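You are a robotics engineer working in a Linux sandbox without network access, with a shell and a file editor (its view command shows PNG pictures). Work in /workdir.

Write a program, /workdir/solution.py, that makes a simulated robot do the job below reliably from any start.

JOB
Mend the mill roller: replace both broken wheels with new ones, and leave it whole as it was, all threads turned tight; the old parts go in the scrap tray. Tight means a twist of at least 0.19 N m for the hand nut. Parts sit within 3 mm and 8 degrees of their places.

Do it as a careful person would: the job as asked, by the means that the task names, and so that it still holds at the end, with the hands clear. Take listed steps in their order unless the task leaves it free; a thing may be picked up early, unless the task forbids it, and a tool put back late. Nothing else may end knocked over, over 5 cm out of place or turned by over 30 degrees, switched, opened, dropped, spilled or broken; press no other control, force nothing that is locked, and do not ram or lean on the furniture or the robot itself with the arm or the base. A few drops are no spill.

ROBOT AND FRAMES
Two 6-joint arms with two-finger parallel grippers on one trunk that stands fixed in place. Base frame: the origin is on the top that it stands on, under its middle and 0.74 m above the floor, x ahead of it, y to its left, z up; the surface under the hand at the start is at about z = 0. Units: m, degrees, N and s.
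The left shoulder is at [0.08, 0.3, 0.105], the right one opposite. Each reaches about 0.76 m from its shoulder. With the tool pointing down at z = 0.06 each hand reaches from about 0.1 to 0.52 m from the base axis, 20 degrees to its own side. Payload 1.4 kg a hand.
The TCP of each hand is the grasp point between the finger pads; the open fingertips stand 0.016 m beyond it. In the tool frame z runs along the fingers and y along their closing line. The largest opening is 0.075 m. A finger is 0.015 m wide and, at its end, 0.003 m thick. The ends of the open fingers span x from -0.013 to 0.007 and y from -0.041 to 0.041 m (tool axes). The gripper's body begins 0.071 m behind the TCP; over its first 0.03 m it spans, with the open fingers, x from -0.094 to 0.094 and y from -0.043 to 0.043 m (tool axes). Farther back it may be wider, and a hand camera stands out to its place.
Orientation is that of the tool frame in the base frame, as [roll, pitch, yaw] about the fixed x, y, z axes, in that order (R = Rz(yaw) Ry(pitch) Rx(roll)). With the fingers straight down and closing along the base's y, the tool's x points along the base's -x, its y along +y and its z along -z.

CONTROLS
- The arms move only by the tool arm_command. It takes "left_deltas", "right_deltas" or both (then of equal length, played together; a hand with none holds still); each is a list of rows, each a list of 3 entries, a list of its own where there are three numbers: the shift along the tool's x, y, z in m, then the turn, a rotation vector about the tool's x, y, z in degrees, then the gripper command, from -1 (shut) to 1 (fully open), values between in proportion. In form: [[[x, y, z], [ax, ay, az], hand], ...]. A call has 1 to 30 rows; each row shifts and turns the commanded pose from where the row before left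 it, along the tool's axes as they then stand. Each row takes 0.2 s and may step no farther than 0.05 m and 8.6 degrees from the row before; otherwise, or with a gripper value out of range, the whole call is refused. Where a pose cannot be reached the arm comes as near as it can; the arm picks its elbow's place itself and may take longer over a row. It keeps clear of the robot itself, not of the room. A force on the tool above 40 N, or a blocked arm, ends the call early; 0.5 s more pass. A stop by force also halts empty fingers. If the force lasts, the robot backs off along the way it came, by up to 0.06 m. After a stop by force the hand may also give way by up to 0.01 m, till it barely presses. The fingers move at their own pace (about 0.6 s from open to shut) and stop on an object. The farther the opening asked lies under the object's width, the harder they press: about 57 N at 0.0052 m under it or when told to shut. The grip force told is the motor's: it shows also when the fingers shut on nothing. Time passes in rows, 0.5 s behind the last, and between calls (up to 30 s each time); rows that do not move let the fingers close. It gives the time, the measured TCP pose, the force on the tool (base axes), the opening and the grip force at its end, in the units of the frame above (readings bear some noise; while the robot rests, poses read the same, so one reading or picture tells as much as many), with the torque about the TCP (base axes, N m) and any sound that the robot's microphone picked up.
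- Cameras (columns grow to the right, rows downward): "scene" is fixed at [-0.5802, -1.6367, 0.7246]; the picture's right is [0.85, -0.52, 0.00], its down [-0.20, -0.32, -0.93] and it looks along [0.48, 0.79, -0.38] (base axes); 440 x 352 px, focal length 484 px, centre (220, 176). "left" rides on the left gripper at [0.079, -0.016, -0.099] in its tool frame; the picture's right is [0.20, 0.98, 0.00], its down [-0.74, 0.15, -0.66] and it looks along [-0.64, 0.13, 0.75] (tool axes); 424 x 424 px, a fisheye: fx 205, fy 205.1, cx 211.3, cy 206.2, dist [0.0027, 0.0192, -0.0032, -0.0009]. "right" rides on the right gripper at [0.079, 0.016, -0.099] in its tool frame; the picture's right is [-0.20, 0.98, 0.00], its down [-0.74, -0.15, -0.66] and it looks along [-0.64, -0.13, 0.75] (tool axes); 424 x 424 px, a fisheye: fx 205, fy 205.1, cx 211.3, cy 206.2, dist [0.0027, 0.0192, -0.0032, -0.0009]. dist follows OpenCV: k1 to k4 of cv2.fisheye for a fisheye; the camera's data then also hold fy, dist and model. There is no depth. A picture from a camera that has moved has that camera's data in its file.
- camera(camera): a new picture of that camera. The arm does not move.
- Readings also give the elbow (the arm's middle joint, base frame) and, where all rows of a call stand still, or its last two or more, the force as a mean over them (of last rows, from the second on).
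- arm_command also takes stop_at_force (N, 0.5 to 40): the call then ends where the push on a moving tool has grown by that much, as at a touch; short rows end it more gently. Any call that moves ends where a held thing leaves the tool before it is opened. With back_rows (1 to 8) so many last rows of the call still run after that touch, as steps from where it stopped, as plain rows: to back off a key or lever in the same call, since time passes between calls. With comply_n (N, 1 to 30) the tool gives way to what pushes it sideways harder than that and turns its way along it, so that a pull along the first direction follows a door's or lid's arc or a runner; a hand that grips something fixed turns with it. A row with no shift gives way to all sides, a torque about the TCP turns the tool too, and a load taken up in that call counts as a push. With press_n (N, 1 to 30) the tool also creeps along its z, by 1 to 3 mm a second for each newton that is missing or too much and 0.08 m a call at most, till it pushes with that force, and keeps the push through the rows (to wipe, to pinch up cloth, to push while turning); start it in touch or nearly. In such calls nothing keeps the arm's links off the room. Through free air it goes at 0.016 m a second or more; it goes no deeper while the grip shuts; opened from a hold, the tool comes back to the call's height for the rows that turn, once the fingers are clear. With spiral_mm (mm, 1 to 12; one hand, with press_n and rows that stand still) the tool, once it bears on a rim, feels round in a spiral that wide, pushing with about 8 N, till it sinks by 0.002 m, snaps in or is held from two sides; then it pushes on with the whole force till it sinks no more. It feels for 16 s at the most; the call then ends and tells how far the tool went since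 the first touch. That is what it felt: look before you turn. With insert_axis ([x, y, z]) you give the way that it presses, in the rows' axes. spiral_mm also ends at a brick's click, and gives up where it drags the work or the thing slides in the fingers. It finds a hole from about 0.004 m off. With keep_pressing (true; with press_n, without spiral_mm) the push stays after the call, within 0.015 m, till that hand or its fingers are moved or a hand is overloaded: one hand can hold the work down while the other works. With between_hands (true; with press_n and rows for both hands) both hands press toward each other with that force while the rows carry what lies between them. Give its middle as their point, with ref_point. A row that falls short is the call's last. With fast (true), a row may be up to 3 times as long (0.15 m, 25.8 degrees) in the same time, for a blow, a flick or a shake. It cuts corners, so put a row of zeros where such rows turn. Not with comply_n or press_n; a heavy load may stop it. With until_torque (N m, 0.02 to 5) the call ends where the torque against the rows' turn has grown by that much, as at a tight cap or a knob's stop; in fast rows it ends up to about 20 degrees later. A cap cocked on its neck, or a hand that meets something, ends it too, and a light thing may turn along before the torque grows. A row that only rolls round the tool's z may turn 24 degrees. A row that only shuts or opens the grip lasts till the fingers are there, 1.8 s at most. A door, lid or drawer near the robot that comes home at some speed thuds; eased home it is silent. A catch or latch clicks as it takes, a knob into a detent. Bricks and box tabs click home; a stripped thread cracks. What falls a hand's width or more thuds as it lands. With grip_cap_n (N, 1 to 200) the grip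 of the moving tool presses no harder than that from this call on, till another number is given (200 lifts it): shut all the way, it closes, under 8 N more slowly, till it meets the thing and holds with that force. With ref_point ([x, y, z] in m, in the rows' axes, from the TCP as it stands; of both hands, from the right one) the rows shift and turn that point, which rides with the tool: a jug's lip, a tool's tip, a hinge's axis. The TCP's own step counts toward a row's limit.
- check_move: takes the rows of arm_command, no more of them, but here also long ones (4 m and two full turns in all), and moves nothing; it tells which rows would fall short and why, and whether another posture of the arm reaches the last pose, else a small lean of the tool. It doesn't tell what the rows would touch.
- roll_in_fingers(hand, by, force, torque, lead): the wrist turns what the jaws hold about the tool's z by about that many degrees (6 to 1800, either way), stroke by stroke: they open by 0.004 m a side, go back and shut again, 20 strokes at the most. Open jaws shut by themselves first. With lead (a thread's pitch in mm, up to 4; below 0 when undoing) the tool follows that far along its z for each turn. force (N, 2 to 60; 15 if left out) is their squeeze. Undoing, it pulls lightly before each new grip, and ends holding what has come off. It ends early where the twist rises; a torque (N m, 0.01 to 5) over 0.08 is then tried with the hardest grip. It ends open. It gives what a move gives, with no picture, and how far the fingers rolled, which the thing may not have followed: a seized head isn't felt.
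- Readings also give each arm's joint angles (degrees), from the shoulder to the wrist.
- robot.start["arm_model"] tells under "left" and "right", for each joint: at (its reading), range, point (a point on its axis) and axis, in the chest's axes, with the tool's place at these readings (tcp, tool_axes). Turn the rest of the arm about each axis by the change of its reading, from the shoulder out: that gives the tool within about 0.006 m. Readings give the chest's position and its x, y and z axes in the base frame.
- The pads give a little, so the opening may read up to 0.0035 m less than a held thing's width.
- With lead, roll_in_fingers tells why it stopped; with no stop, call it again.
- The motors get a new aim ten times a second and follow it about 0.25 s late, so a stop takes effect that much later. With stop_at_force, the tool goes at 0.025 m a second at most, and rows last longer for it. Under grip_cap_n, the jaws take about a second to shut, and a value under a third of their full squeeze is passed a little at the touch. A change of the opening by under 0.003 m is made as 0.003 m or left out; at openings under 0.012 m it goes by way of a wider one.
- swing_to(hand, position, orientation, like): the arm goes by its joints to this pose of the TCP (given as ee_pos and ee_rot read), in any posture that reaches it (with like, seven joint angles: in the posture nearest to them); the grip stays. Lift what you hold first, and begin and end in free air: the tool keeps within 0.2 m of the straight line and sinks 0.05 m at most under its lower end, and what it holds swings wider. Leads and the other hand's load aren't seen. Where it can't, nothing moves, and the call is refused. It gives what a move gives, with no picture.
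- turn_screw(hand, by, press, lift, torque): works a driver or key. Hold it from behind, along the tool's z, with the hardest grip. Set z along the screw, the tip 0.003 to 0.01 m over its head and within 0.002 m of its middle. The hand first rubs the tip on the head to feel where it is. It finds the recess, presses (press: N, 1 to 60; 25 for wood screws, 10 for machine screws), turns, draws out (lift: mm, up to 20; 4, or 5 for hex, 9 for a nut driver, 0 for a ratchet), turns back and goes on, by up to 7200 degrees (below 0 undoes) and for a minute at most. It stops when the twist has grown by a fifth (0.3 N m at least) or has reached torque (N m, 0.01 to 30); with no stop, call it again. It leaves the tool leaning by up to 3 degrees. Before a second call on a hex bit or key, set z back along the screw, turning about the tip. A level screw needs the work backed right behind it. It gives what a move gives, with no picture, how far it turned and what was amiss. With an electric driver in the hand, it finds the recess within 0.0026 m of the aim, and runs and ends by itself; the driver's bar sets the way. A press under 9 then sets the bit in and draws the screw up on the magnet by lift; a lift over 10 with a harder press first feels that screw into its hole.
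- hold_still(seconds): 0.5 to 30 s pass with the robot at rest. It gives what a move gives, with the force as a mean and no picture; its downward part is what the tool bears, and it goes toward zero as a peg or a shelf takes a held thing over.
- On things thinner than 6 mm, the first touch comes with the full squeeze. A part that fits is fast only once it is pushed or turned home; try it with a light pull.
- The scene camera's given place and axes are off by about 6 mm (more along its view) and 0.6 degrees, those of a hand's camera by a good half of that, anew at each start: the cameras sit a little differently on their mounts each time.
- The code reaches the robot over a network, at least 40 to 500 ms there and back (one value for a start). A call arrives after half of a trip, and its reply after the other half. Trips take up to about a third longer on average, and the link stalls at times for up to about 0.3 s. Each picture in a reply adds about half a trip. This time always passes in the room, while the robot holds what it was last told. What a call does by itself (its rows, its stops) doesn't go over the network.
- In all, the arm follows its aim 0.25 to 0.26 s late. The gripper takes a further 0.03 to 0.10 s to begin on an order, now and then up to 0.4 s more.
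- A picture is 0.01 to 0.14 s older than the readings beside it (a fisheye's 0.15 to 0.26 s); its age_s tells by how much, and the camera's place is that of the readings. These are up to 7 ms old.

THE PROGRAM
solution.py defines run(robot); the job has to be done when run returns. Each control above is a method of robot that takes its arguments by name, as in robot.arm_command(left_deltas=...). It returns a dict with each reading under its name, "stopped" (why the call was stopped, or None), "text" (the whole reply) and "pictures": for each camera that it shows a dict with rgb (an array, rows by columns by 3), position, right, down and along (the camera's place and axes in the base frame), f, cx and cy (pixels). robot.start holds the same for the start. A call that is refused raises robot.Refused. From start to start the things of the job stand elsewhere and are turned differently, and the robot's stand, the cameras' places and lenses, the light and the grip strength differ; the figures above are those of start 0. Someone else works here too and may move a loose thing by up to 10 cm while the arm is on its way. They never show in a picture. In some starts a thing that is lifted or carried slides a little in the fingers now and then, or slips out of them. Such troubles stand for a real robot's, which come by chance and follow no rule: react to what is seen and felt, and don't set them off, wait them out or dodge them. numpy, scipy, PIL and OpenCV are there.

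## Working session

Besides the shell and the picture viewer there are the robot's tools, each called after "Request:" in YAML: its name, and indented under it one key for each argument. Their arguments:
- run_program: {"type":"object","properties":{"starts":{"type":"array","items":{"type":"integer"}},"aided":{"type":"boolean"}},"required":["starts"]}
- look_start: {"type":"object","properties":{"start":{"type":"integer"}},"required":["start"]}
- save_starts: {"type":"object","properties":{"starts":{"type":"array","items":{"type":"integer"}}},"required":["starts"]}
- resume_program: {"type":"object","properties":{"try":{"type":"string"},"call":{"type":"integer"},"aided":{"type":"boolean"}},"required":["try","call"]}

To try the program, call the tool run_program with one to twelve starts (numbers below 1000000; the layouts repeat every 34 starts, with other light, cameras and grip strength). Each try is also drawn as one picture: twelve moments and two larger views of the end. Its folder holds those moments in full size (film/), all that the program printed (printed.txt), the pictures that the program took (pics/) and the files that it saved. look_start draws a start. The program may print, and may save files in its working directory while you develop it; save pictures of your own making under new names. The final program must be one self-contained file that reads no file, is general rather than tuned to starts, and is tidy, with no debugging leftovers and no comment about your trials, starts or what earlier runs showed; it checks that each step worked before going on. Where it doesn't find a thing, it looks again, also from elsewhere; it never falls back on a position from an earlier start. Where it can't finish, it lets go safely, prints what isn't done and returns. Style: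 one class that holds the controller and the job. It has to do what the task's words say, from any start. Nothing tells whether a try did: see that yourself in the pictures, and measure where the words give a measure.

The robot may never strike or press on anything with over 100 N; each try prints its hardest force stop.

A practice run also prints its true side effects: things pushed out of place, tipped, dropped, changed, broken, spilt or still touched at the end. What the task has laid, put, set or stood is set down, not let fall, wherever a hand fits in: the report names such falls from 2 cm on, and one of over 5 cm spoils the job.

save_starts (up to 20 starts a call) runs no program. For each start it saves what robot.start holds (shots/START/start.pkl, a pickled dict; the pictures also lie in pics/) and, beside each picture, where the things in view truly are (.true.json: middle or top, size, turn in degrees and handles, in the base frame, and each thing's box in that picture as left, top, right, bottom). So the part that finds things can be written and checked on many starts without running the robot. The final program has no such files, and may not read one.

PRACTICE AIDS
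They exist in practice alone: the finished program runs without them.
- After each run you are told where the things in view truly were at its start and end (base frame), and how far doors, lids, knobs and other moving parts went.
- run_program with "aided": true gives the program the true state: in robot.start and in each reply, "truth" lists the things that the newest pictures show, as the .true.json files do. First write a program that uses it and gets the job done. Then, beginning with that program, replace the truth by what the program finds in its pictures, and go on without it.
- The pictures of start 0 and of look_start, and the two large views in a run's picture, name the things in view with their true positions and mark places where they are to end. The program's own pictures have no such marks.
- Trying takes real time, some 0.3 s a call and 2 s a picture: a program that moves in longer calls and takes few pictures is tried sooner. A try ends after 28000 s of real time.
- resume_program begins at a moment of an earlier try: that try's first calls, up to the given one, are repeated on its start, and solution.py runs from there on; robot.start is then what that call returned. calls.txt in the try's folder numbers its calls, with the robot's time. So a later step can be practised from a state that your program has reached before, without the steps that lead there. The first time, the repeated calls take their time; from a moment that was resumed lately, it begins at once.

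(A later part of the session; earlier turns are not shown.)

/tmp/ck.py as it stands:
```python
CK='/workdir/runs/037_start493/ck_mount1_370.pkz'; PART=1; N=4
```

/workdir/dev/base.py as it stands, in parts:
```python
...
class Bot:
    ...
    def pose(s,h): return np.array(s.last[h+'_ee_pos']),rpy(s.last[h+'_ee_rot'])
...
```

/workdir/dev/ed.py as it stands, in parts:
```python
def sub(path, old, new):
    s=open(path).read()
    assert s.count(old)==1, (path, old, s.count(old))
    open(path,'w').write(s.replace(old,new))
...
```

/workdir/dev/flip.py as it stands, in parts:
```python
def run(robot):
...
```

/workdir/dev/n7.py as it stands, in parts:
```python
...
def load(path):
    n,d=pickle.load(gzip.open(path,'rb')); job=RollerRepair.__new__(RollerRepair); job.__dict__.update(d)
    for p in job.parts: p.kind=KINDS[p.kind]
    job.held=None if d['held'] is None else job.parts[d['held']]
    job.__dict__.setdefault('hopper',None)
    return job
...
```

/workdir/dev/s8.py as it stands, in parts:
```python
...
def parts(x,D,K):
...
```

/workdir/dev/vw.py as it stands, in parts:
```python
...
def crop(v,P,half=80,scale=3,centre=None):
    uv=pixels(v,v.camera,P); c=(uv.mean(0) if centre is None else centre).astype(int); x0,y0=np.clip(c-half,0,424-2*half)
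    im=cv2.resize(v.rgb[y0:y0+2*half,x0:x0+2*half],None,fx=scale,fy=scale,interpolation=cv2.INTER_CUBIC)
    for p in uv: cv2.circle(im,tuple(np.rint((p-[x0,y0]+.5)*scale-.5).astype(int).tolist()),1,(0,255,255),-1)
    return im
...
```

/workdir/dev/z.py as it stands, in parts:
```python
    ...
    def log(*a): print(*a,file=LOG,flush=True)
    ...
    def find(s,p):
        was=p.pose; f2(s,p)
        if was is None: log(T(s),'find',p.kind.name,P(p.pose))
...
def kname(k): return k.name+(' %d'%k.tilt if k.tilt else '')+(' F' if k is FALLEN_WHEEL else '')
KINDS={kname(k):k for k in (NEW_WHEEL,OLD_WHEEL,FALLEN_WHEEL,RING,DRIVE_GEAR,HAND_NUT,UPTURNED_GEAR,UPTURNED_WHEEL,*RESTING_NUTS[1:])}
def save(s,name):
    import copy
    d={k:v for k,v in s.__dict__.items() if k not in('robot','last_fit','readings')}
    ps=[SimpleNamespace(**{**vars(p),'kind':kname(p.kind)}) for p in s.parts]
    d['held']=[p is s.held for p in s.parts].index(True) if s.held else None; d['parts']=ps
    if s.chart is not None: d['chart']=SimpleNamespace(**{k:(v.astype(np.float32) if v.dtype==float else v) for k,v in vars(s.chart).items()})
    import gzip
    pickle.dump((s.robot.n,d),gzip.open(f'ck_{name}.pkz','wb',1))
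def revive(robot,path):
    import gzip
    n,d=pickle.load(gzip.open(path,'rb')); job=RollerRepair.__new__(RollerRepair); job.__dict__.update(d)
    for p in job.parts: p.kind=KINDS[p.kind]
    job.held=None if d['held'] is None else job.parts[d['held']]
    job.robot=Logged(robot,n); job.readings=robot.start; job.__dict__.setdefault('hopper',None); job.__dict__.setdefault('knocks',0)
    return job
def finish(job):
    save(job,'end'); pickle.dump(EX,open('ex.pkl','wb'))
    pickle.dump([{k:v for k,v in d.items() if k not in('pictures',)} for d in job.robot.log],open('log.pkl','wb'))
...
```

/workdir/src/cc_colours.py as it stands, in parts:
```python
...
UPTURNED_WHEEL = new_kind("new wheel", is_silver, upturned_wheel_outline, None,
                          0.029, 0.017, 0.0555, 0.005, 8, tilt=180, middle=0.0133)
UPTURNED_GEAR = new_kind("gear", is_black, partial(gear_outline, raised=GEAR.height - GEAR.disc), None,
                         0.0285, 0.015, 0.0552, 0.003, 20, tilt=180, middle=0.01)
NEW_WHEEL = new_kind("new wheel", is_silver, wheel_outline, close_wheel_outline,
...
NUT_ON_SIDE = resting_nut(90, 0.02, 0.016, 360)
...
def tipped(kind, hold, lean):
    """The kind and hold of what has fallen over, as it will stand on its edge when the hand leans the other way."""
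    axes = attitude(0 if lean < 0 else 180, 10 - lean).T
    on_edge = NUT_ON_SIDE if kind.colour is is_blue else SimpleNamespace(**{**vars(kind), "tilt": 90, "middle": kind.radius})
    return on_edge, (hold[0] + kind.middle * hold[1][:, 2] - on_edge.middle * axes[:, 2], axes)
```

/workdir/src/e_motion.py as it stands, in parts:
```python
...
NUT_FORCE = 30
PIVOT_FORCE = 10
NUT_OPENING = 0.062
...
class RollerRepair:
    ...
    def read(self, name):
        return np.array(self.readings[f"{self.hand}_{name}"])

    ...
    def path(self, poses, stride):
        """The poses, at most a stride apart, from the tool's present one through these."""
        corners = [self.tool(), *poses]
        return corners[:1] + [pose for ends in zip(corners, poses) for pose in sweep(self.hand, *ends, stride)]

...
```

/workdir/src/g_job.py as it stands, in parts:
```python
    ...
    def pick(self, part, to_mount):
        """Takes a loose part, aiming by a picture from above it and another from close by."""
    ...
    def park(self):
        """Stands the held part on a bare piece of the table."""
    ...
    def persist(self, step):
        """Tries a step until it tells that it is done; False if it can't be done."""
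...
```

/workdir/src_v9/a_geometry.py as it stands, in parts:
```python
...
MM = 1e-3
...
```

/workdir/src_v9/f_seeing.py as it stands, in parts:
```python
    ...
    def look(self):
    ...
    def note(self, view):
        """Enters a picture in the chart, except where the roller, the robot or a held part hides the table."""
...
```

```bash
cd /workdir && sed -n 230,460p src/g_job.py; cat src/c_models.py
```

```text
    # ------------------------------------------------------------ the hand nut

    def free_swing(self, tool, rise):
        """The widest range of headings through which this tool pose can be swung round the shaft."""
        blocks = self.blocks([self.roller])
        headings = azimuth(self.hand, self.roller[0]) + around(85, 2.5)
        poses = [swung(tool, self.roller[0], heading - heading_of(tool)) for heading in headings]
        free = [max(self.risk(shifted(pose, lift * UP), blocks, NUT_OPENING) for lift in (0, rise)) < 4
                for pose in poses]
        return max((headings[run][[0, -1]] for run in ndimage.find_objects(ndimage.label(free)[0])),
                   key=np.ptp, default=headings[[0, 0]])

    def nut_range(self):
        """The lean and the headings between which the hand can best turn the nut."""
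        options = []
        for lean in LEANS[LEANS.index(10):]:
            swings = [self.free_swing(grasp(HAND_NUT, level_pose(self.roller[0], 0, NUT_SEAT), heading, lean), 0.015)
                      for heading in (0, 36)]
            low, high = max(swing[0] for swing in swings), min(swing[1] for swing in swings)
            options.append((high - low - 2 * abs(lean - 15), lean, low, high))
        _, lean, low, high = max(options)
        if high - low < 37:
            raise RuntimeError("there is no room to turn the hand nut")
        return lean, low, high

    def nut_grasp(self, nut, lean, near):
        """The grasp whose heading is nearest to this one; the nut is held along a lobe or against one."""
        return grasp(HAND_NUT, nut.pose, near + wrap(yaw_of(nut.pose) - near, 36), lean)

    def swing(self, angle, lead=0.0):
        """The poses of the tool on its way round the shaft, along a thread of this lead."""
        return [shifted(swung(self.tool(), self.roller[0], part), part / 360 * lead * UP)
                for part in np.linspace(0, angle, 2 + int(abs(angle) / 7.2))[1:]]

    def sight_nut(self, nut):
        """Takes the nut's turn and height on its thread from a picture, and refines the shaft's place by it."""
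        pose = self.locate(self.look(), HAND_NUT, [nut.pose], 0.0024, 18, (1, 1, 1.5, 0.5, 0.5, 5))
        if pose is not None:
            shift = 0.2 * (pose[0] - self.roller[0]) * [1, 1, 0]
            self.roller = shifted(self.roller, shift)
            for part in filter(self.is_mounted, self.parts):
                part.pose = shifted(part.pose, shift)
            nut.pose = level_pose(self.roller[0], yaw_of(pose), np.clip(pose[0][2], NUT_SEAT, STUD_TOP))

    def grip_nut(self, nut, lean, near):
        """Swings the open fingers round the nut to this heading or so, and shuts them on it."""
        aim = self.nut_grasp(nut, lean, near)
        self.move(*self.swing(self.turn_left(heading_of(aim)))[:-1], aim, rest=2)
        self.sight_nut(nut)
        self.settle(self.nut_grasp(nut, lean, heading_of(aim)), 1.2 * MM, 2)
        if abs(self.fingers(0, NUT_FORCE) - HAND_NUT.width) > 0.005:
            self.leave_nut()
            self.lose(nut, "was missed by the fingers")

    def turn_nut(self, nut, angle, rest=0, **options):
        """Turns the gripped nut along its thread; tells why it was stopped, if so."""
        start = self.tool()
        stopped = self.send(self.steps(self.swing(angle, PITCH)) + [STILL] * rest, **options)
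        turned = angle + wrap(heading_of(self.tool()) - heading_of(start) - angle)
        nut.pose = level_pose(self.roller[0], yaw_of(nut.pose) + turned, nut.pose[0][2] + turned / 360 * PITCH)
        return stopped

    def turn_left(self, heading):
        """The turn from the tool's heading to this one."""
        return wrap(heading - heading_of(self.tool()))

    def nut_is_free(self):
        """Pulls lightly at the gripped nut; if the thread holds, the hand comes back."""
        start, pulled = self.tool()[0][2], 0.0
        for pull in (0.005, 0.004, 0.004):
            self.send(self.steps([shifted(self.tool(), pull * UP)]) + [STILL] * 2)
            pulled += pull
            risen, force = self.tool()[0][2] - start, -self.read("force")[2]
            if risen > 0.55 * pulled and force < 8:
                return True
            if risen < 0.45 * pulled and force > 8:
                break
        if risen > 0.005:
            return True
        self.move(shifted(self.tool(), -pulled * UP))
        return False

    def reach_nut(self, nut, lean):
        """Brings the open fingers down round the nut from above."""
        pose = self.nut_grasp(nut, lean, azimuth(self.hand, self.roller[0]))
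        self.fingers(NUT_OPENING)
        if np.linalg.norm((self.tool()[0] - pose[0])[:2]) > 0.02:
            above = self.eased(shifted(pose, 0.035 * UP))
            self.travel(above)
            self.settle(above, MM)
            self.move(pose, stride=0.012)

    def leave_nut(self):
        self.fingers(NUT_OPENING)
        self.move(*self.swing(self.turn_left(azimuth(self.hand, self.roller[0]))))
        self.rise(self.tool(), 0.04, stride=0.015)

    def unscrew(self, nut):
        lean, low, high = self.nut_range()
        self.reach_nut(nut, lean)
        for _ in range(STROKES):
            self.grip_nut(nut, lean, low + 18)
            self.turn_nut(nut, self.turn_left(high), rest=1)
            hold = compose(invert(self.tool()), nut.pose)
            if nut.pose[0][2] > NUT_SEAT + 0.005 and self.nut_is_free():
                nut.pose = compose(self.tool(), hold)
                self.take(nut)
                return self.rise(self.tool(), 0.015, stride=0.01)
            self.fingers(NUT_OPENING)
        raise RuntimeError("the hand nut does not come off")

    def start_thread(self, nut):
        """Sets the held nut on the stud and turns it until the thread holds it; it takes only when well centred."""
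        for attempt, offset in enumerate([np.zeros(3), *ring(0.0015, 4)[0]]):
            if not self.hover_over_shaft(nut, attempt == 2):
                return False
            centre = self.roller[0] + offset
            level = compose(level_pose(centre, 0, STUD_TOP), invert(nut.hold))
            low, high = self.free_swing(level, 0.008)
            poses = [swung(level, centre, heading - heading_of(level))
                     for heading in np.linspace(high, low, 2 + int((high - low) / 20))]
            self.move(shifted(poses[0], 0.008 * UP), rest=1)
            self.settle(shifted(poses[0], 0.004 * UP))
            self.press(4)
            for pose in poses[1:]:
                self.press(4, rows=2, poses=[shifted(pose, (self.tool()[0] - pose[0]) * UP)])
            nut.pose = level_pose(self.roller[0], yaw_of(compose(self.tool(), nut.hold)), STUD_TOP)
            if not self.nut_is_free():
                self.held = None
                return True
            self.rise(self.tool(), 0.004)
        return False

    def tighten(self, nut):
        """Runs the nut down its thread and turns it on until it takes well over the twist asked for."""
        lean, low, high = self.nut_range()
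        self.reach_nut(nut, lean)
        running = [0.1]
        for _ in range(STROKES):
            self.grip_nut(nut, lean, high - 18)
            if not self.turn_nut(nut, self.turn_left(low), rest=1, until_torque=0.2):
                running.append(self.read("ft_torque")[2])
            elif nut.pose[0][2] < NUT_SEAT + 0.003:
                self.fingers(0)
                while self.turn_left(low) < -3:
                    self.turn_nut(nut, -3, rest=2)
                    if self.read("ft_torque")[2] > max(np.median(running), 0.1) + TIGHT:
                        return self.leave_nut()
            self.fingers(NUT_OPENING)
        raise RuntimeError("the hand nut does not get tight")

    # ------------------------------------------------------------ the job

    def take_stock(self):
        """Looks over the table for the new wheels, the tray and whatever stands in the way."""
        self.survey(*SURVEYS[0])
        for part in self.parts:
            self.find(part)
        return True

    def remove(self, part):
        """Takes a part off the roller, and lays it in the tray or on the table."""
        broken = part.kind.colour is is_rusty
        if not self.held:
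            self.find(part)
            if broken and self.is_in_tray(part):
                return True
            self.take_up(part, False)
        (self.scrap if broken else self.park)()
        return True

    def mount(self, part):
        """Puts a part on the roller; if it had fallen over or doesn't go on, it is set down to be taken anew."""
        self.find(part)
        if not self.is_seated(part):
            if not self.held:
                self.take_up(part, True)
            if part.kind.tilt or not (self.start_thread if part.kind is HAND_NUT else self.slide_on)(part):
                self.park()
                return False
        if part.kind is HAND_NUT:
            self.tighten(part)
        return True

    def withdraw(self):
        """Sets down what is still held, and takes the hand up and away from the work."""
        if self.held:
            self.park()
        self.fingers(FULL_GAP)
        if self.roller is not None:
            self.travel(self.perch(azimuth(self.hand, self.roller[0]), 0.18, 0.28))
        return True

    def persist(self, step):
        """Tries a step until it tells that it is done; False if it can't be done."""
        for _ in range(12):
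            try:
                if step():
                    return True
            except (InterruptedError, self.robot.Refused) as trouble:
                print(f"Trying again: {trouble}")
            except RuntimeError as trouble:
                print(f"Giving up: {trouble}")
                break
        return False

    def mend(self):
        pile, new_wheels = self.parts[:len(PILE)], self.parts[len(PILE):]
        rebuilt = sorted([part for part in pile if part.kind is not OLD_WHEEL] + new_wheels, key=lambda part: part.seat)
        tasks = [("raise the arms", self.raise_arms), ("find the roller", self.find_roller),
                 ("find the new wheels", self.take_stock),
                 *((f"take off the {part.kind.name}", partial(self.remove, part)) for part in pile),
                 *((f"put on the {part.kind.name}", partial(self.mount, part)) for part in rebuilt)]
        while tasks and self.persist(tasks[0][1]):
            del tasks[0]
        left = [name for name, _ in tasks] + ([] if self.persist(self.withdraw) else ["take the hand clear"])
        print(f"Not done: {', '.join(left)}." if left else "The roller is mended.")


def run(robot):
    RollerRepair(robot).mend()


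# ---------------------------------------------------------------- outlines of the things

BRIGHTER = np.array([0.65, 0.6, 0.3])
LESS_GREEN = np.array([1.0, -0.7, 0.0])
LESS_BLUE = np.array([0.6, 0.2, -0.8])
LESS_PALE = np.array([0.1, -0.2, -0.95])
LESS_YELLOW = np.array([-0.3, -0.45, 0.85])
ANY_CHANGE = np.zeros(3)

PLATE = (0.07, 0.055, 0.012)
FLANGE = (0.036, 0.016)
BORE = 0.0167
NUT_SEAT = 0.1485
ROLLER_TOP = 0.176
SHAFT_TOP = 0.148
STUD_TOP = 0.158
PITCH = 0.0015
# The radius and top of the shaft, and of the spacers and the wheels that stay on it.
BARE_ROLLER = ((0.012, STUD_TOP), (0.016, 0.08), (0.029, 0.061))
TRAY = (0.08, 0.06, 0.03)
TRAY_FLOOR = 0.004
HOPPER = (0.132, 0.143)
WHEEL = SimpleNamespace(height=0.017, disc=0.0073, hub=0.0158,
                        tooth=[(21.0, -19.9), (26.8, -7.1), (28.7, -0.6), (28.8, 5.5), (21.0, 9.3)])
SPACER = SimpleNamespace(height=0.0094, radius=0.0147)
GEAR = SimpleNamespace(height=0.0147, disc=0.0091, tooth=[(25.6, -4.5), (28.1, -1.4), (28.2, 2.7), (25.7, 6.0)])
NUT = SimpleNamespace(mean_radius=0.0212, wave=0.00267, lobes=(0.0157, 0.0261),
                      middle=0.0203, stem=0.0117, insert=0.0072)


def ring(radius, count):
    angles = np.linspace(0, 2 * np.pi, count, endpoint=False)
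    radial = np.stack([np.cos(angles), np.sin(angles), 0 * angles], 1)
    return radius * radial, np.cross(UP, radial)


def polyline(corners, counts, margin=0.1):
    """Points and tangents along the stretches between consecutive corners."""
    points, tangents = [], []
    for a, b, count in zip(corners[:-1], corners[1:], counts):
        shares = np.linspace(margin, 1 - margin, count) if count > 1 else np.full(count, 0.5)
        points.append(a + shares[:, None] * (b - a))
        tangents.append(np.tile((b - a) / np.linalg.norm(b - a), (count, 1)))
    return np.concatenate(points), np.concatenate(tangents)


def rectangle(half_x, half_y, count, margin=0.1):
    corners = np.array([[1, -1, 0], [1, 1, 0], [-1, 1, 0], [-1, -1, 0], [1, -1, 0]]) * [half_x, half_y, 0]
    return polyline(corners, [count] * 4, margin)


def facing(eye, points, tangents):
    """Whether the wall under a counter-clockwise contour is turned toward the eye."""
    return ((eye - points) * np.cross(tangents, UP)).sum(1) > 0


def on_near_side(eye, points):
    return ((eye - points)[:, :2] * points[:, :2]).sum(1) > 0


def silhouette(eye, points, tangents, bottom, top):
    """The outline of an upright prism: its foot where it faces the eye, else its top."""
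    return points + np.where(facing(eye, points, tangents), bottom, top)[:, None] * UP


def behind(eye, points, radius, bottom, top, centre=(0.0, 0.0)):
    """Whether an upright cylinder stands between the eye and each point."""
    start, way = points[:, :2] - centre, eye - points
    rise = np.where(np.abs(way[:, 2]) < 1e-6, 1e-6, way[:, 2])
    ends = np.sort(np.clip((np.array([[bottom], [top]]) - points[:, 2]) / rise, 0, 1), axis=0)
    nearest = np.clip(-(start * way[:, :2]).sum(1) / ((way[:, :2] ** 2).sum(1) + 1e-12), *ends)
    return (ends[1] > ends[0]) & (np.linalg.norm(start + nearest[:, None] * way[:, :2], axis=1) < radius)


def finger_outline(eye):
    groups = []
    for side in (-1, 1):
        points, tangents = polyline((FINGER + [0, FULL_GAP / 2, 0]) * [1, side, 1], (16, 2, 1, 7, 12))
        groups.append(edges(points, -side * tangents, BRIGHTER, points[:, 2] > -0.032 - (points[:, 0] > 0)))
    return joined(*groups)


def stand_outline(eye, pile_top=ROLLER_TOP):
    """The base plate and the green flange on it."""
    points, tangents = rectangle(*PLATE[:2], 24, 0.04)
    points = silhouette(eye, points, tangents, 0, PLATE[2])
    plate = edges(points, tangents, BRIGHTER, ~behind(eye, points, 0.031, 0.02, pile_top), "plate")
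    points, tangents = ring(FLANGE[0], 48)
    points = silhouette(eye, points, tangents, PLATE[2], FLANGE[1])
    return joined(plate, edges(points, tangents, LESS_GREEN, ~behind(eye, points, 0.031, 0.02, pile_top), "flange"))


def knob_contour():
    angles = np.linspace(0, 2 * np.pi, 80, endpoint=False)
    points = ring(1.0, 80)[0] * (NUT.mean_radius + NUT.wave * np.cos(5 * angles))[:, None]
    tangents = np.roll(points, -1, 0) - np.roll(points, 1, 0)
    return points, tangents / np.linalg.norm(tangents, axis=1, keepdims=True)


def nut_outline(eye):
    """The five-lobed knob, with its foot at the origin and a lobe along x."""
    points, tangents = knob_contour()
    return edges(silhouette(eye, points, tangents, *NUT.lobes), tangents, LESS_BLUE,
                 facing(eye, points, tangents) == on_near_side(eye, points), "nut")


def prism_outline(eye, points, tangents, ends, hiders):
    """The outline of a blue prism seen from any side, where no cylinder (radius, bottom, top) overlaps it."""
    walls = facing(eye, points, tangents)
    lines = [(points + end * UP, tangents * np.sign(eye[2] - end), walls != (side * (eye[2] - end) > 0))
             for end, side in zip(ends, (-1, 1))]
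    lines += [(points + height * UP, np.outer(2 * walls - 1, UP), walls != np.roll(walls, -1))
              for height in np.linspace(*ends, 7)[1:-1]]
    groups = []
    for spots, along, keep in lines:
        overlapped = np.any([behind(eye, 2 * spots - eye, *hider) for hider in hiders], 0)
        groups.append(edges(spots, along, LESS_BLUE, keep & ~overlapped))
    return joined(*groups)


def tilted_nut_outline(eye, tilt, height):
    """The nut tilted about y, with the middle of its knob at this height over the origin."""
    axes = about_y(tilt) @ about_z(180)
    foot = height * UP - NUT.middle * axes[:, 2]
    eye = (eye - foot) @ axes
    # The knob's edge is rounded, so it looks the thinner the more its face is turned to the eye.
    steepness = abs(eye[2] - NUT.middle) / np.linalg.norm(eye - NUT.middle * UP)
    rim = NUT.middle + np.array([-0.003, 0.003]) * (1 + math.sqrt((1 - steepness) / (1 + steepness)))
    knob, tangents = knob_contour()
    insert, along = ring(NUT.insert, 16)
    outline = joined(prism_outline(eye, 1.04 * knob, tangents, rim, [(NUT.stem, 0, NUT.middle), (0.018, *rim)]),
                     prism_outline(eye, *ring(NUT.stem, 36), (0, rim[0]), [(NUT.mean_radius, *rim)]),
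                     edges(insert, -along, -LESS_BLUE, eye[2] < -0.3 * np.linalg.norm(eye)))
    return edges(foot + outline.points @ axes.T, outline.tangents @ axes.T, outline.contrast)


def toothed(tooth, count, samples):
    """The contour of count teeth, each given by its corners as (radius in mm, angle)."""
    corners = [about_z(angle + 360 * k / count)[:, 0] * radius * MM for k in range(count) for radius, angle in tooth]
    return polyline(np.array(corners + corners[:1]), samples * count, 0.25)


def bore_outline(height, contrast, samples=7):
    points, tangents = rectangle(BORE / 2, BORE / 2, samples, 0.15)
    return edges(points + height * UP, -tangents, contrast)


def wheel_outline(eye, contrast=LESS_PALE):
    """The top faces of a crusher wheel; its shiny sides take the colour of the table."""
    points, tangents = toothed(WHEEL.tooth, 8, [2, 2, 1, 3, 3])
    points = points + WHEEL.disc * UP
    teeth = edges(points, tangents, contrast, ~behind(eye, points, WHEEL.hub + MM, 0, WHEEL.height))
    return joined(teeth, bore_outline(WHEEL.height, contrast))


def close_wheel_outline(eye):
    points, tangents = toothed(WHEEL.tooth, 8, [2, 2, 1, 3, 3])
    hub, along = ring(WHEEL.hub, 36)
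    return joined(wheel_outline(eye, ANY_CHANGE),
                  edges(points, tangents, ANY_CHANGE, on_near_side(eye, points) & facing(eye, points, tangents)),
                  edges(hub + WHEEL.height * UP, along, ANY_CHANGE, ~facing(eye, hub, along)))


def upturned_wheel_outline(eye):
    points, tangents = toothed([(radius, -angle) for radius, angle in WHEEL.tooth[::-1]], 8, [3, 1, 2, 2, 3])
    return joined(edges(points + WHEEL.height * UP, tangents, LESS_PALE), bore_outline(WHEEL.height, LESS_PALE))


def broken_wheel_outline(eye):
    """Some of its teeth are missing, but its bore looks the same whichever side is up."""
    return bore_outline(WHEEL.height, ANY_CHANGE, 10)


def spacer_outline(eye, contrast=LESS_YELLOW):
    points, tangents = ring(SPACER.radius, 48)
    return joined(edges(silhouette(eye, points, tangents, 0, SPACER.height), tangents, contrast),
                  bore_outline(SPACER.height, contrast))


def gear_outline(eye, contrast=BRIGHTER, raised=0.0):
    points, tangents = toothed(GEAR.tooth, 20, [1, 1, 1, 1])
    outer = facing(eye, points, tangents) == on_near_side(eye, points)
    return joined(edges(silhouette(eye, points, tangents, raised, raised + GEAR.disc), tangents, contrast, outer),
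                  bore_outline(GEAR.height, ANY_CHANGE))
```

```bash
cd /workdir && python3 -c "
from PIL import Image
import glob
fs=sorted(glob.glob('runs/044_start493/pics/*.png'))
im=Image.new('RGB',(424*3,424*3))
for i,f in enumerate(fs): im.paste(Image.open(f).crop((106,106,318,318)).resize((424,424),Image.LANCZOS),(424*(i%3),424*(i//3)))
im.save('pics/f44.png')
"; cut -c1-150 runs/044_start493/calls.txt | sed -n '421,470p' | head -50
```

```text
(no output)
```

View /workdir/pics/f44.png

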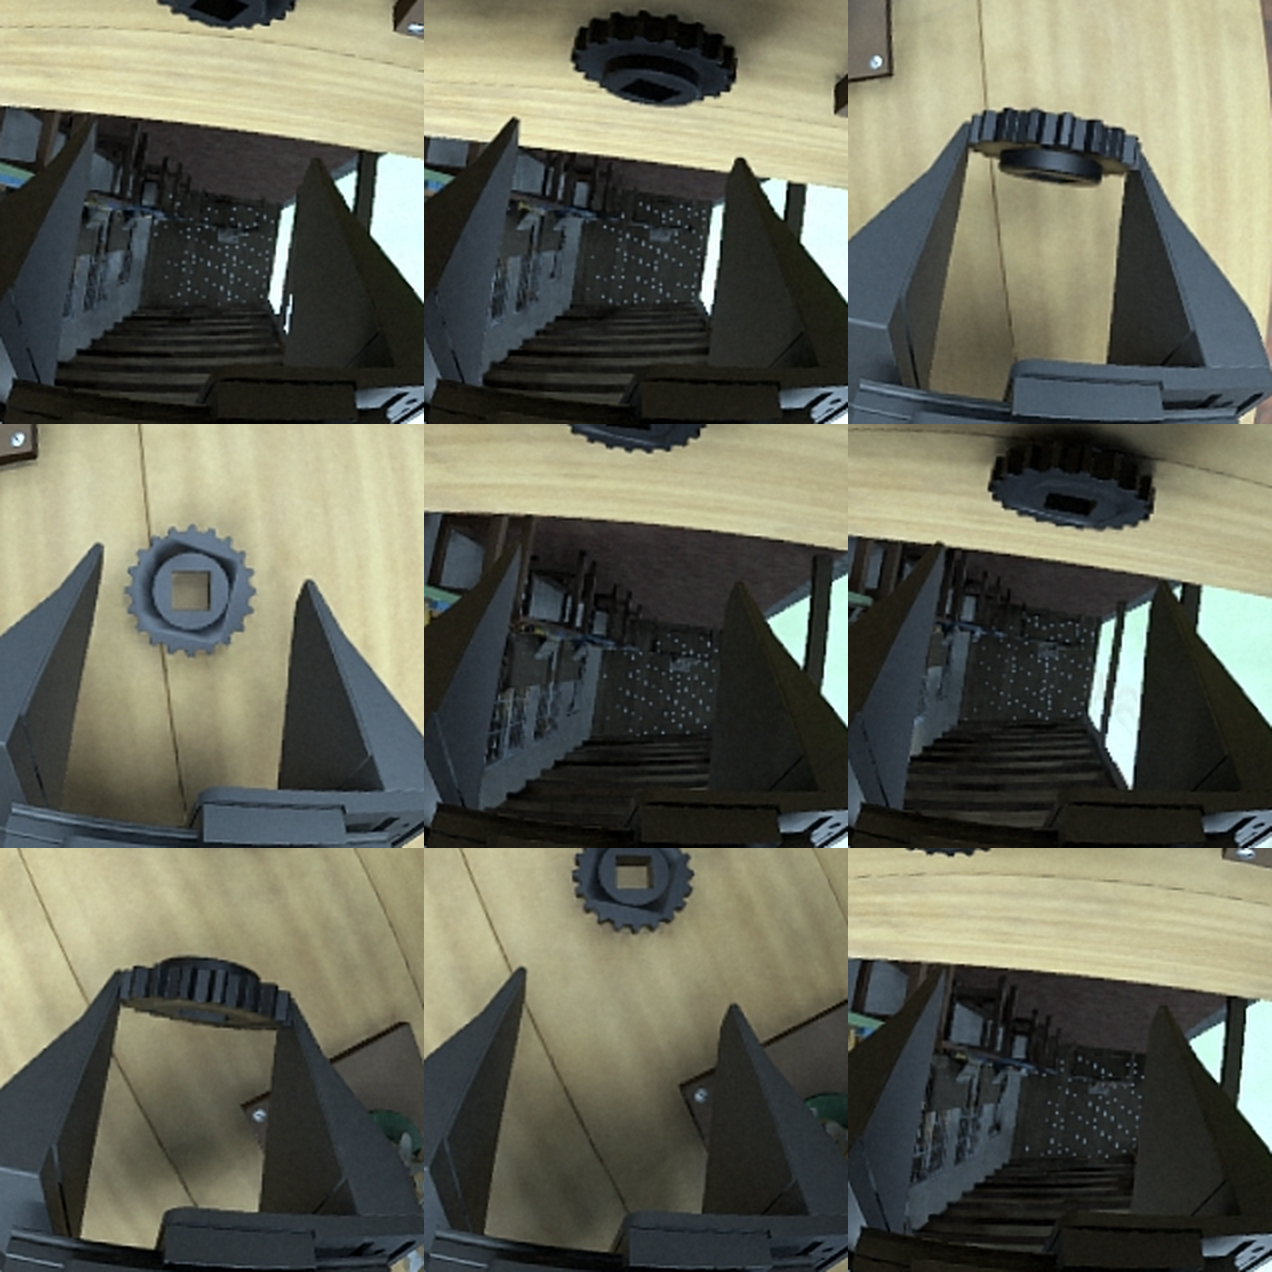

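```bash
cd /workdir && cat dev/ed.py dev/n7.py; cat /tmp/ck.py; ls runs/037_start493/ | tr '\n' ' '; grep -n "ck_mount\|== mount" runs/037_start493/trace.txt | head -20; cat dev/harness.py; sed -n 1,60p src/d_space.py | grep -n "SPHERES\|CAMERA_RADIUS" ; grep -n "SPHERES =\|CAMERA_RADIUS =" -A2 src/*.py
```

```text
def sub(path, old, new):
    s=open(path).read()
    assert s.count(old)==1, (path, old, s.count(old))
    open(path,'w').write(s.replace(old,new))
def between(path, a, b, new):
    s=open(path).read(); i=s.index(a); j=s.index(b,i) if b else len(s)
    open(path,'w').write(s[:i]+new+s[j:])
import sys,gzip
exec(open('/workdir/dev/off.py').read().split("if __name__")[0])
def kname(k): return k.name+(' %d'%k.tilt if k.tilt else '')+(' F' if k is FALLEN_WHEEL else '')
KINDS={kname(k):k for k in (NEW_WHEEL,OLD_WHEEL,FALLEN_WHEEL,RING,DRIVE_GEAR,HAND_NUT,UPTURNED_GEAR,UPTURNED_WHEEL,*RESTING_NUTS[1:])}
def load(path):
    n,d=pickle.load(gzip.open(path,'rb')); job=RollerRepair.__new__(RollerRepair); job.__dict__.update(d)
    for p in job.parts: p.kind=KINDS[p.kind]
    job.held=None if d['held'] is None else job.parts[d['held']]
    job.__dict__.setdefault('hopper',None)
    return job
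def terms(self,pose,blocks,gap):
    q = motor_angles(self.hand, pose, self.arm.error)
    margin = joint_margin(q)
    if q is None: return None
    shoulder, elbow, wrist, read = arm_chain(self.hand, q)
    centres = read[0] + SELF_SPHERES[:, :3] * [1, INWARD[self.hand], 1] @ read[1].T
    own = (np.linalg.norm(centres - np.linspace(shoulder, elbow, 14)[:, None], axis=-1) - SELF_SPHERES[:, 3]).min()
    return q,margin,own/MM,self.risk(pose,blocks,gap)
if __name__=='__main__':
  job=load('/workdir/runs/024_start41/ck_remove0_42.pkz')
  az=azimuth(job.hand,job.roller[0]); print(az,np.linalg.norm(job.roller[0]-FOOT[job.hand]))
  blocks=job.blocks([job.roller])
  for lean in (0,10,15,20,25,30,35,40):
    print('lean',lean)
    for roll in range(-90,91,15):
        g=grasp(HAND_NUT,level_pose(job.roller[0],az+roll,NUT_SEAT),az+roll,lean)
        t=[terms(job,shifted(g,r*UP),blocks,NUT_OPENING) for r in (0,0.018)]
        print('  ',roll,*[('q %s m %.0f own %.0f risk %.1f'%x if x else None) for x in t])
CK='/workdir/runs/037_start493/ck_mount1_370.pkz'; PART=1; N=4
calls.txt ck_end.pkz ck_mount1_370.pkz ck_mount1_382.pkz ck_mount1_401.pkz ck_mount1_403.pkz ck_mount1_405.pkz ck_mount1_407.pkz ck_mount1_409.pkz ck_mount1_411.pkz ck_mount1_413.pkz ck_mount1_415.pkz ck_mount1_417.pkz ck_mount1_419.pkz ck_mount2_350.pkz ck_mount4_307.pkz ck_mount6_282.pkz ck_mount7_326.pkz ck_remove0_44.pkz ck_remove1_202.pkz ck_remove2_216.pkz ck_remove3_230.pkz ck_remove4_247.pkz ck_remove5_265.pkz ex.pkl film.png log.pkl printed.txt solution.py trace.txt 72: 282  520s == mount new wheel 6
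82: 307  563s == mount spacer 4
91: 326  595s == mount new wheel 7
101: 350  633s == mount spacer 2
110: 370  666s == mount gear 1
118: 382  687s == mount gear 1
126: 401  720s == mount gear 1
130: 403  723s == mount gear 1
134: 405  727s == mount gear 1
138: 407  730s == mount gear 1
142: 409  734s == mount gear 1
146: 411  738s == mount gear 1
150: 413  742s == mount gear 1
154: 415  746s == mount gear 1
158: 417  750s == mount gear 1
162: 419  754s == mount gear 1


# ---- dev harness
import pickle, os, time
np.set_printoptions(precision=2, suppress=True, linewidth=170)


class Logged:
    def __init__(s, robot, n=0):
        s.r, s.start, s.Refused, s.n, s.log = robot, robot.start, robot.Refused, n, [dict(robot.start)]

    def __getattr__(s, name):
        def f(**k):
            r = getattr(s.r, name)(**k)
            s.n += 1
            d = dict(r); d['call'] = (name, k); d['n'] = s.n
            s.log.append(d)
            return r
        return f


def things(d):
    T = d['truth']
    return T['things'] if isinstance(T, dict) else T


def checkpoint(job, name):
    d = {k: v for k, v in job.__dict__.items() if k != 'robot'}
    pickle.dump((job.robot.n, d), open(f'ck_{name}.pkl', 'wb'))
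    print('ck', name, job.robot.n)


def restore(robot, path):
    n, d = pickle.load(open(path, 'rb'))
    job = RollerRepair.__new__(RollerRepair)
    job.__dict__.update(d)
    job.robot = Logged(robot, n)
    job.robot.log[0] = dict(job.readings)
    return job


def dump(job, **extra):
    pickle.dump(job.robot.log, open('log.pkl', 'wb'))
    pickle.dump(extra, open('extra.pkl', 'wb'))
    checkpoint(job, 'end')


def tell(job, tag=''):
    p, R = job.tool()
    print(tag, 'p', p / MM, 'F', job.read('force'), 'T', job.read('ft_torque'), 'gap %.1f' % (job.read('finger_gap') / MM),
          'g', job.read('grasp_force'), job.readings['stopped'] or '', job.readings.get('sound', '') or '')


def tilt_of(pose):
    return math.degrees(math.acos(np.clip(pose[1][2, 2], -1, 1)))
src/d_space.py:108:FINGER_SPHERES = MM * np.array([[4, 2, 14, 2], [-4, 2, 14, 2], [2, 3, 2, 4], [-14, 2, 2, 3], [0, 4, -12, 6],
src/d_space.py-109-                                [-26, 3, -12, 4], [-2, 8, -28, 8], [-38, 4, -26, 5], [-4, 14, -48, 11],
src/d_space.py-110-                                [-28, 8, -48, 11], [-50, 4, -44, 8], [-4, 14, -64, 11]])
src/d_space.py:111:BODY_SPHERES = MM * np.array([*([x, y, -86, 18] for x in (-79, -50, -20, 10, 35) for y in (-28, 0, 28)),
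src/d_space.py-112-                              [-44, 0, -125, 45], [-44, 0, -170, 45], [45, 0, -125, 20], [72, 0, -150, 30]])
src/d_space.py-113-# The robot keeps the line of its upper arm out of a sphere round the right hand's camera and one round
--
src/d_space.py:117:CAMERA_RADIUS = 0.022
src/d_space.py-118-LINK_RADIUS = 0.04
src/d_space.py-119-# How far an unknown thing may overhang its foot, by height; none stands higher than the last one.
```

```bash
cd /workdir && python3 - <<'E'
import sys; sys.path.insert(0,'dev')
from ed import *
sub('src/e_motion.py','PIVOT_FORCE = 10','PIVOT_FORCE = 6')
sub('src/cc_colours.py','0.029, 0.017, 0.0555, 0.005, 8, tilt=180','0.029, 0.017, 0.0555, 0.008, 8, tilt=180')
sub('src/cc_colours.py','0.0285, 0.015, 0.0552, 0.003, 20, tilt=180','0.0285, 0.015, 0.0552, 0.006, 20, tilt=180')
sub('src/cc_colours.py','''    on_edge = NUT_ON_SIDE if kind.colour is is_blue else SimpleNamespace(**{**vars(kind), "tilt": 90, "middle": kind.radius})
''','''    disc = SimpleNamespace(**{**vars(kind), "tilt": 90, "middle": kind.radius})
    on_edge = NUT_ON_SIDE if kind.colour is is_blue else disc
''')
sub('dev/z.py',"{**vars(p),'kind':kname(p.kind)}","{**vars(p),'kind':kname(p.kind),'upright':kname(p.upright)}")
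sub('dev/z.py',"for p in job.parts: p.kind=KINDS[p.kind]","for p in job.parts: p.upright=KINDS[getattr(p,'upright',p.kind)]; p.kind=KINDS[p.kind]")
sub('dev/n7.py',"for p in job.parts: p.kind=KINDS[p.kind]","for p in job.parts: p.upright=KINDS[getattr(p,'upright',p.kind)]; p.kind=KINDS[p.kind]")
open('dev/flip.py','w').write('''def run(robot):
    job=revive(robot,CK); part=job.parts[PART]
    up=part.kind; down=up.upturned
    fake=SimpleNamespace(**{**vars(down),'outline':up.outline,'grip':0.0005,'middle':0.005,'tilt':179}); KINDS[kname(fake)]=fake
    try:
        for k in range(N):
            for t in range(3):
                try:
                    job.find(part)
                    part.kind=(fake,down)[k%2]
                    job.pick(part,False); print('picked',k,job.robot.n); break
                except InterruptedError as e: print(e)
            job.park(); print('parked',k,job.robot.n,part.pose[0]/MM,job.read('finger_gap'))
            job.note(job.look())
        job.persist(job.withdraw)
    except Exception: print(traceback.format_exc()[-900:])
    finally: finish(job)
''')
E
echo "CK='/workdir/runs/037_start493/ck_mount1_370.pkz'; PART=1; N=6" > /tmp/ck.py; ./mk.sh dev/z.py /tmp/ck.py dev/flip.py
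```

```text
(no output)
```

Request:
resume_program:
  try: "037_start493"
  call: 370

```text
start 493: the program ran to its end; ended at 817 s after 56 calls; force stops 0; side effects: none; picture: runs/045_start493/film.png
truly, at the start (base frame, m): crusher wheel middle [0.194, 0.159, 0.034], turned 45.0 degrees; crusher wheel middle [0.194, 0.159, 0.061], turned 45.0 degrees; crusher wheel middle [0.169, -0.071, 0.009], turned -46.0 degrees; crusher wheel middle [0.277, 0.035, 0.009], turned 134.0 degrees; drive gear middle [0.194, 0.159, 0.141], turned 45.0 degrees; hand nut middle [0.196, 0.158, 0.163], turned 45.0 degrees; broken wheel middle [0.194, 0.159, 0.088], turned 45.0 degrees; broken wheel middle [0.194, 0.159, 0.115], turned 45.0 degrees; scrap top [0.431, 0.346, 0.004], turned 45.0 degrees; scrap tray middle [0.431, 0.346, 0.015], turned 45.0 degrees; leaflet middle [0.247, 0.558, 0.133], turned 29.0 degrees
truly, at the end (base frame, m): 
picked 0 379
parked 0 388 [182.72 -21.7    0.  ] 0.0691
picked 1 398
parked 1 407 [157.39  31.92   0.  ] 0.0691
picked 2 419
 np.linspace(0, 0.03, 11)])
    ~~~~~~~~~~^^^^^^^^^^^^^^^^^^^^^^^^^^^^^^^^^^^^^^^^^^^^^^^^^^^^^^^^^^^^^^^^^^^^^^^^^^^^^^^^^^^^^^^^^^^^^^^^^^^
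  File "solution.py", line 1917, in g
    r=f(self,*a,**k); after(self,r,*a,**k); return r
  File "solution.py", line 1104, in press
    self.send(self.steps(poses) + [STILL] * rows, press_n=force, insert_axis=axis, **options)
    ~~~~~~~~~^^^^^^^^^^^^^^^^^^^^^^^^^^^^^^^^^^^^^^^^^^^^^^^^^^^^^^^^^^^^^^^^^^^^^^^^^^^^^^^^
  File "solution.py", line 1949, in send
    r=f0(s,*a,**k)
  File "solution.py", line 1048, in send
    self.lose(self.held, "slipped out of the fingers")
    ~~~~~~~~~^^^^^^^^^^^^^^^^^^^^^^^^^^^^^^^^^^^^^^^^^
  File "solution.py", line 1943, in lose
    f1(s,p,how)
    ~~^^^^^^^^^
  File "solution.py", line 1060, in lose
    raise InterruptedError(f"the {part.kind.name} {how}")
InterruptedError: the gear slipped out of the fingers
```

```bash
cd /workdir && cat runs/045_start493/trace.txt | cut -c1-190; python3 -c "
from PIL import Image
import glob
fs=sorted(glob.glob('runs/045_start493/pics/*.png'))
im=Image.new('RGB',(300*4,300*3))
for i,f in enumerate(fs[:12]): im.paste(Image.open(f).crop((92,40,332,280)).resize((300,300),Image.LANCZOS),(300*(i%4),300*(i//4)))
im.save('pics/f45.png')
"
```

```text
 371  668s grasp gear roll 18 lean 45
 373  672s examine#0 gear exp (131.8 29.8 0.0|14.8 t0.0) got (129.4 32.2 -2.8|13.4 t1.2) share 0.90 good 85 
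 373  672s grasp gear roll 17 lean 45
 375  674s examine#1 gear exp (129.4 32.2 -2.8|13.4 t0.0) got (129.8 31.4 -1.9|12.6 t1.1) share 0.51 good 48 
 378  678s take gap 55.4 at (129.8 31.4 -1.9|12.6 t0.0) hold [ 7.38  0.   15.88]
 384  707s press (4,) {} (206.5 -7.2 0.7|29.5 t1.4) [-0.5 -0.3  2.7]
 386  713s press (6,) {'rows': 12} (182.7 -21.7 -20.9|29.1 t2.4) [-1.3  2.7  5.6]
 390  717s grasp gear roll 8 lean 45
 392  722s examine#2 gear 180 exp (176.9 -20.7 0.0|0.0 t0.0) got (176.9 -19.2 -2.9|36.2 t0.9) share 0.82 good 78 
 392  722s grasp gear roll 16 lean 45
 394  724s examine#3 gear 180 exp (176.9 -19.2 -2.9|36.2 t0.0) got (173.8 -16.3 -1.3|33.6 t0.8) share 0.60 good 58 
 397  729s take gap 55.2 at (173.8 -16.3 -1.3|33.6 t0.0) hold [10.33 -0.   19.86]
 403  758s press (4,) {} (128.1 27.4 3.9|-169.4 t1.5) [0.7 1.3 3.9]
 405  764s press (6,) {'rows': 12} (157.4 31.9 -21.2|-168.5 t2.0) [ 0.4 -0.2  6.1]
 409  768s grasp gear roll 9 lean 45
 411  774s examine#4 gear exp (149.1 39.0 0.0|0.0 t0.0) got (151.9 34.2 -2.7|19.3 t1.3) share 0.91 good 86 
 411  774s grasp gear roll 36 lean 45
 413  776s examine#5 gear exp (151.9 34.2 -2.7|19.3 t0.0) got (151.5 32.4 -1.6|21.0 t0.9) share 0.60 good 56 
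 418  783s take gap 55.4 at (151.5 32.4 -1.6|21.0 t0.0) hold [ 8.01  0.   14.89]
 424  814s press (4,) {} (258.5 30.4 19.5|39.0 t3.2) [-0.8  0.9  6.9]
 426  817s SLIP gear (247.0 14.9 9.0|39.5 t0.7)
```

View /workdir/pics/f45.png

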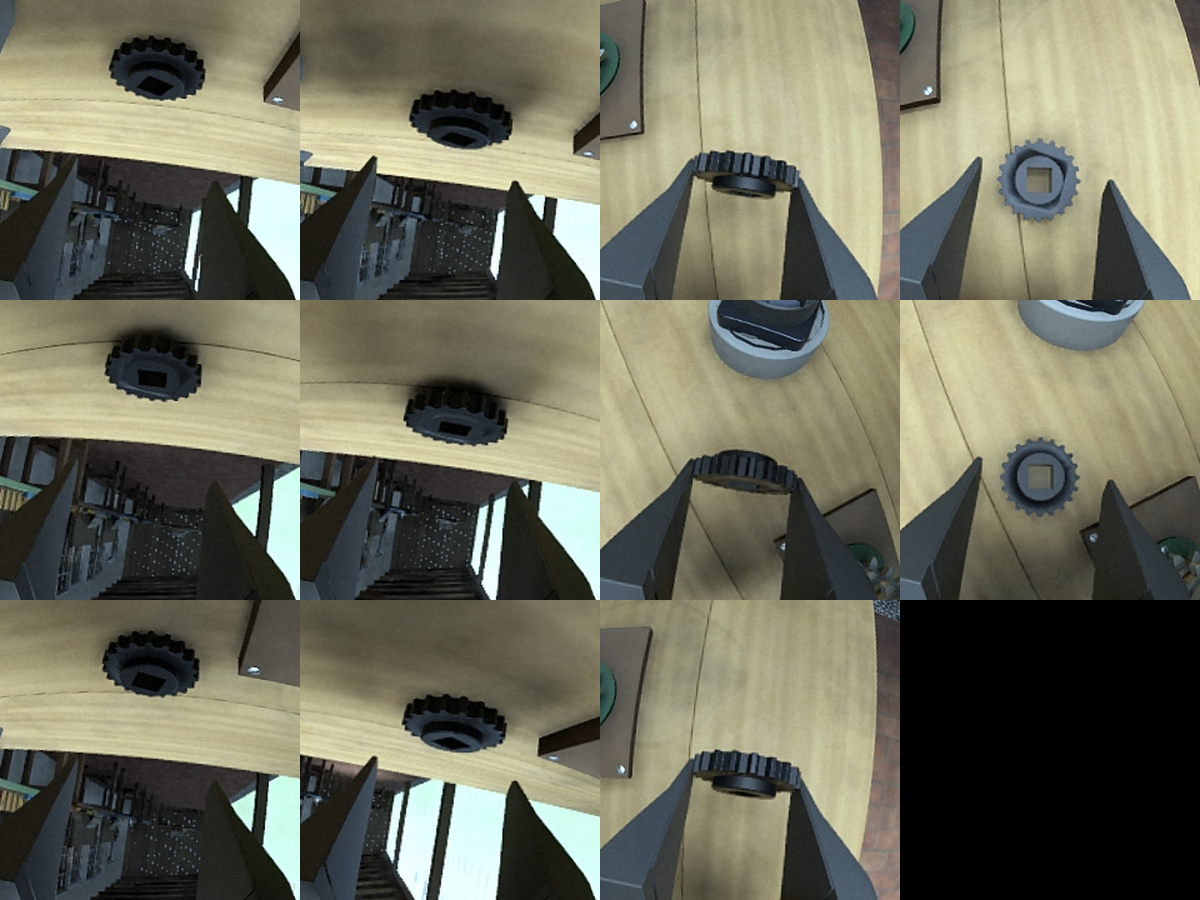

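```bash
cd /workdir && python3 - <<'E'
import pickle, numpy as np
np.set_printoptions(precision=3,suppress=True,linewidth=200)
L=pickle.load(open('runs/045_start493/log.pkl','rb'))
for d in L:
    if d.get('n',0)>=419 or 380<=d.get('n',0)<=386:
        c=d['call']; print(d['n'],c[0],len(c[1].get('left_deltas',[])),{k:v for k,v in c[1].items() if k not in('left_deltas','insert_axis')},d.get('time_s'),d['left_ee_pos'],d['left_force'],d['left_joint angles'],d['left_finger_gap'],d['left_grasp_force'],d['stopped'],[k for k in d if 'reach' in k])
E
```

```text
380 arm_command 20 {} 701.1 [0.1994, -0.0137, 0.106] [0.1, 4.7, -2.7] [85.8, 29.6, 0.0, 84.0, 81.6, 120.5, -55.9] 0.055 38.7 None []Traceback (most recent call last):
  File "<stdin>", line 6, in <module>
KeyError: 'left_ee_pos'
```

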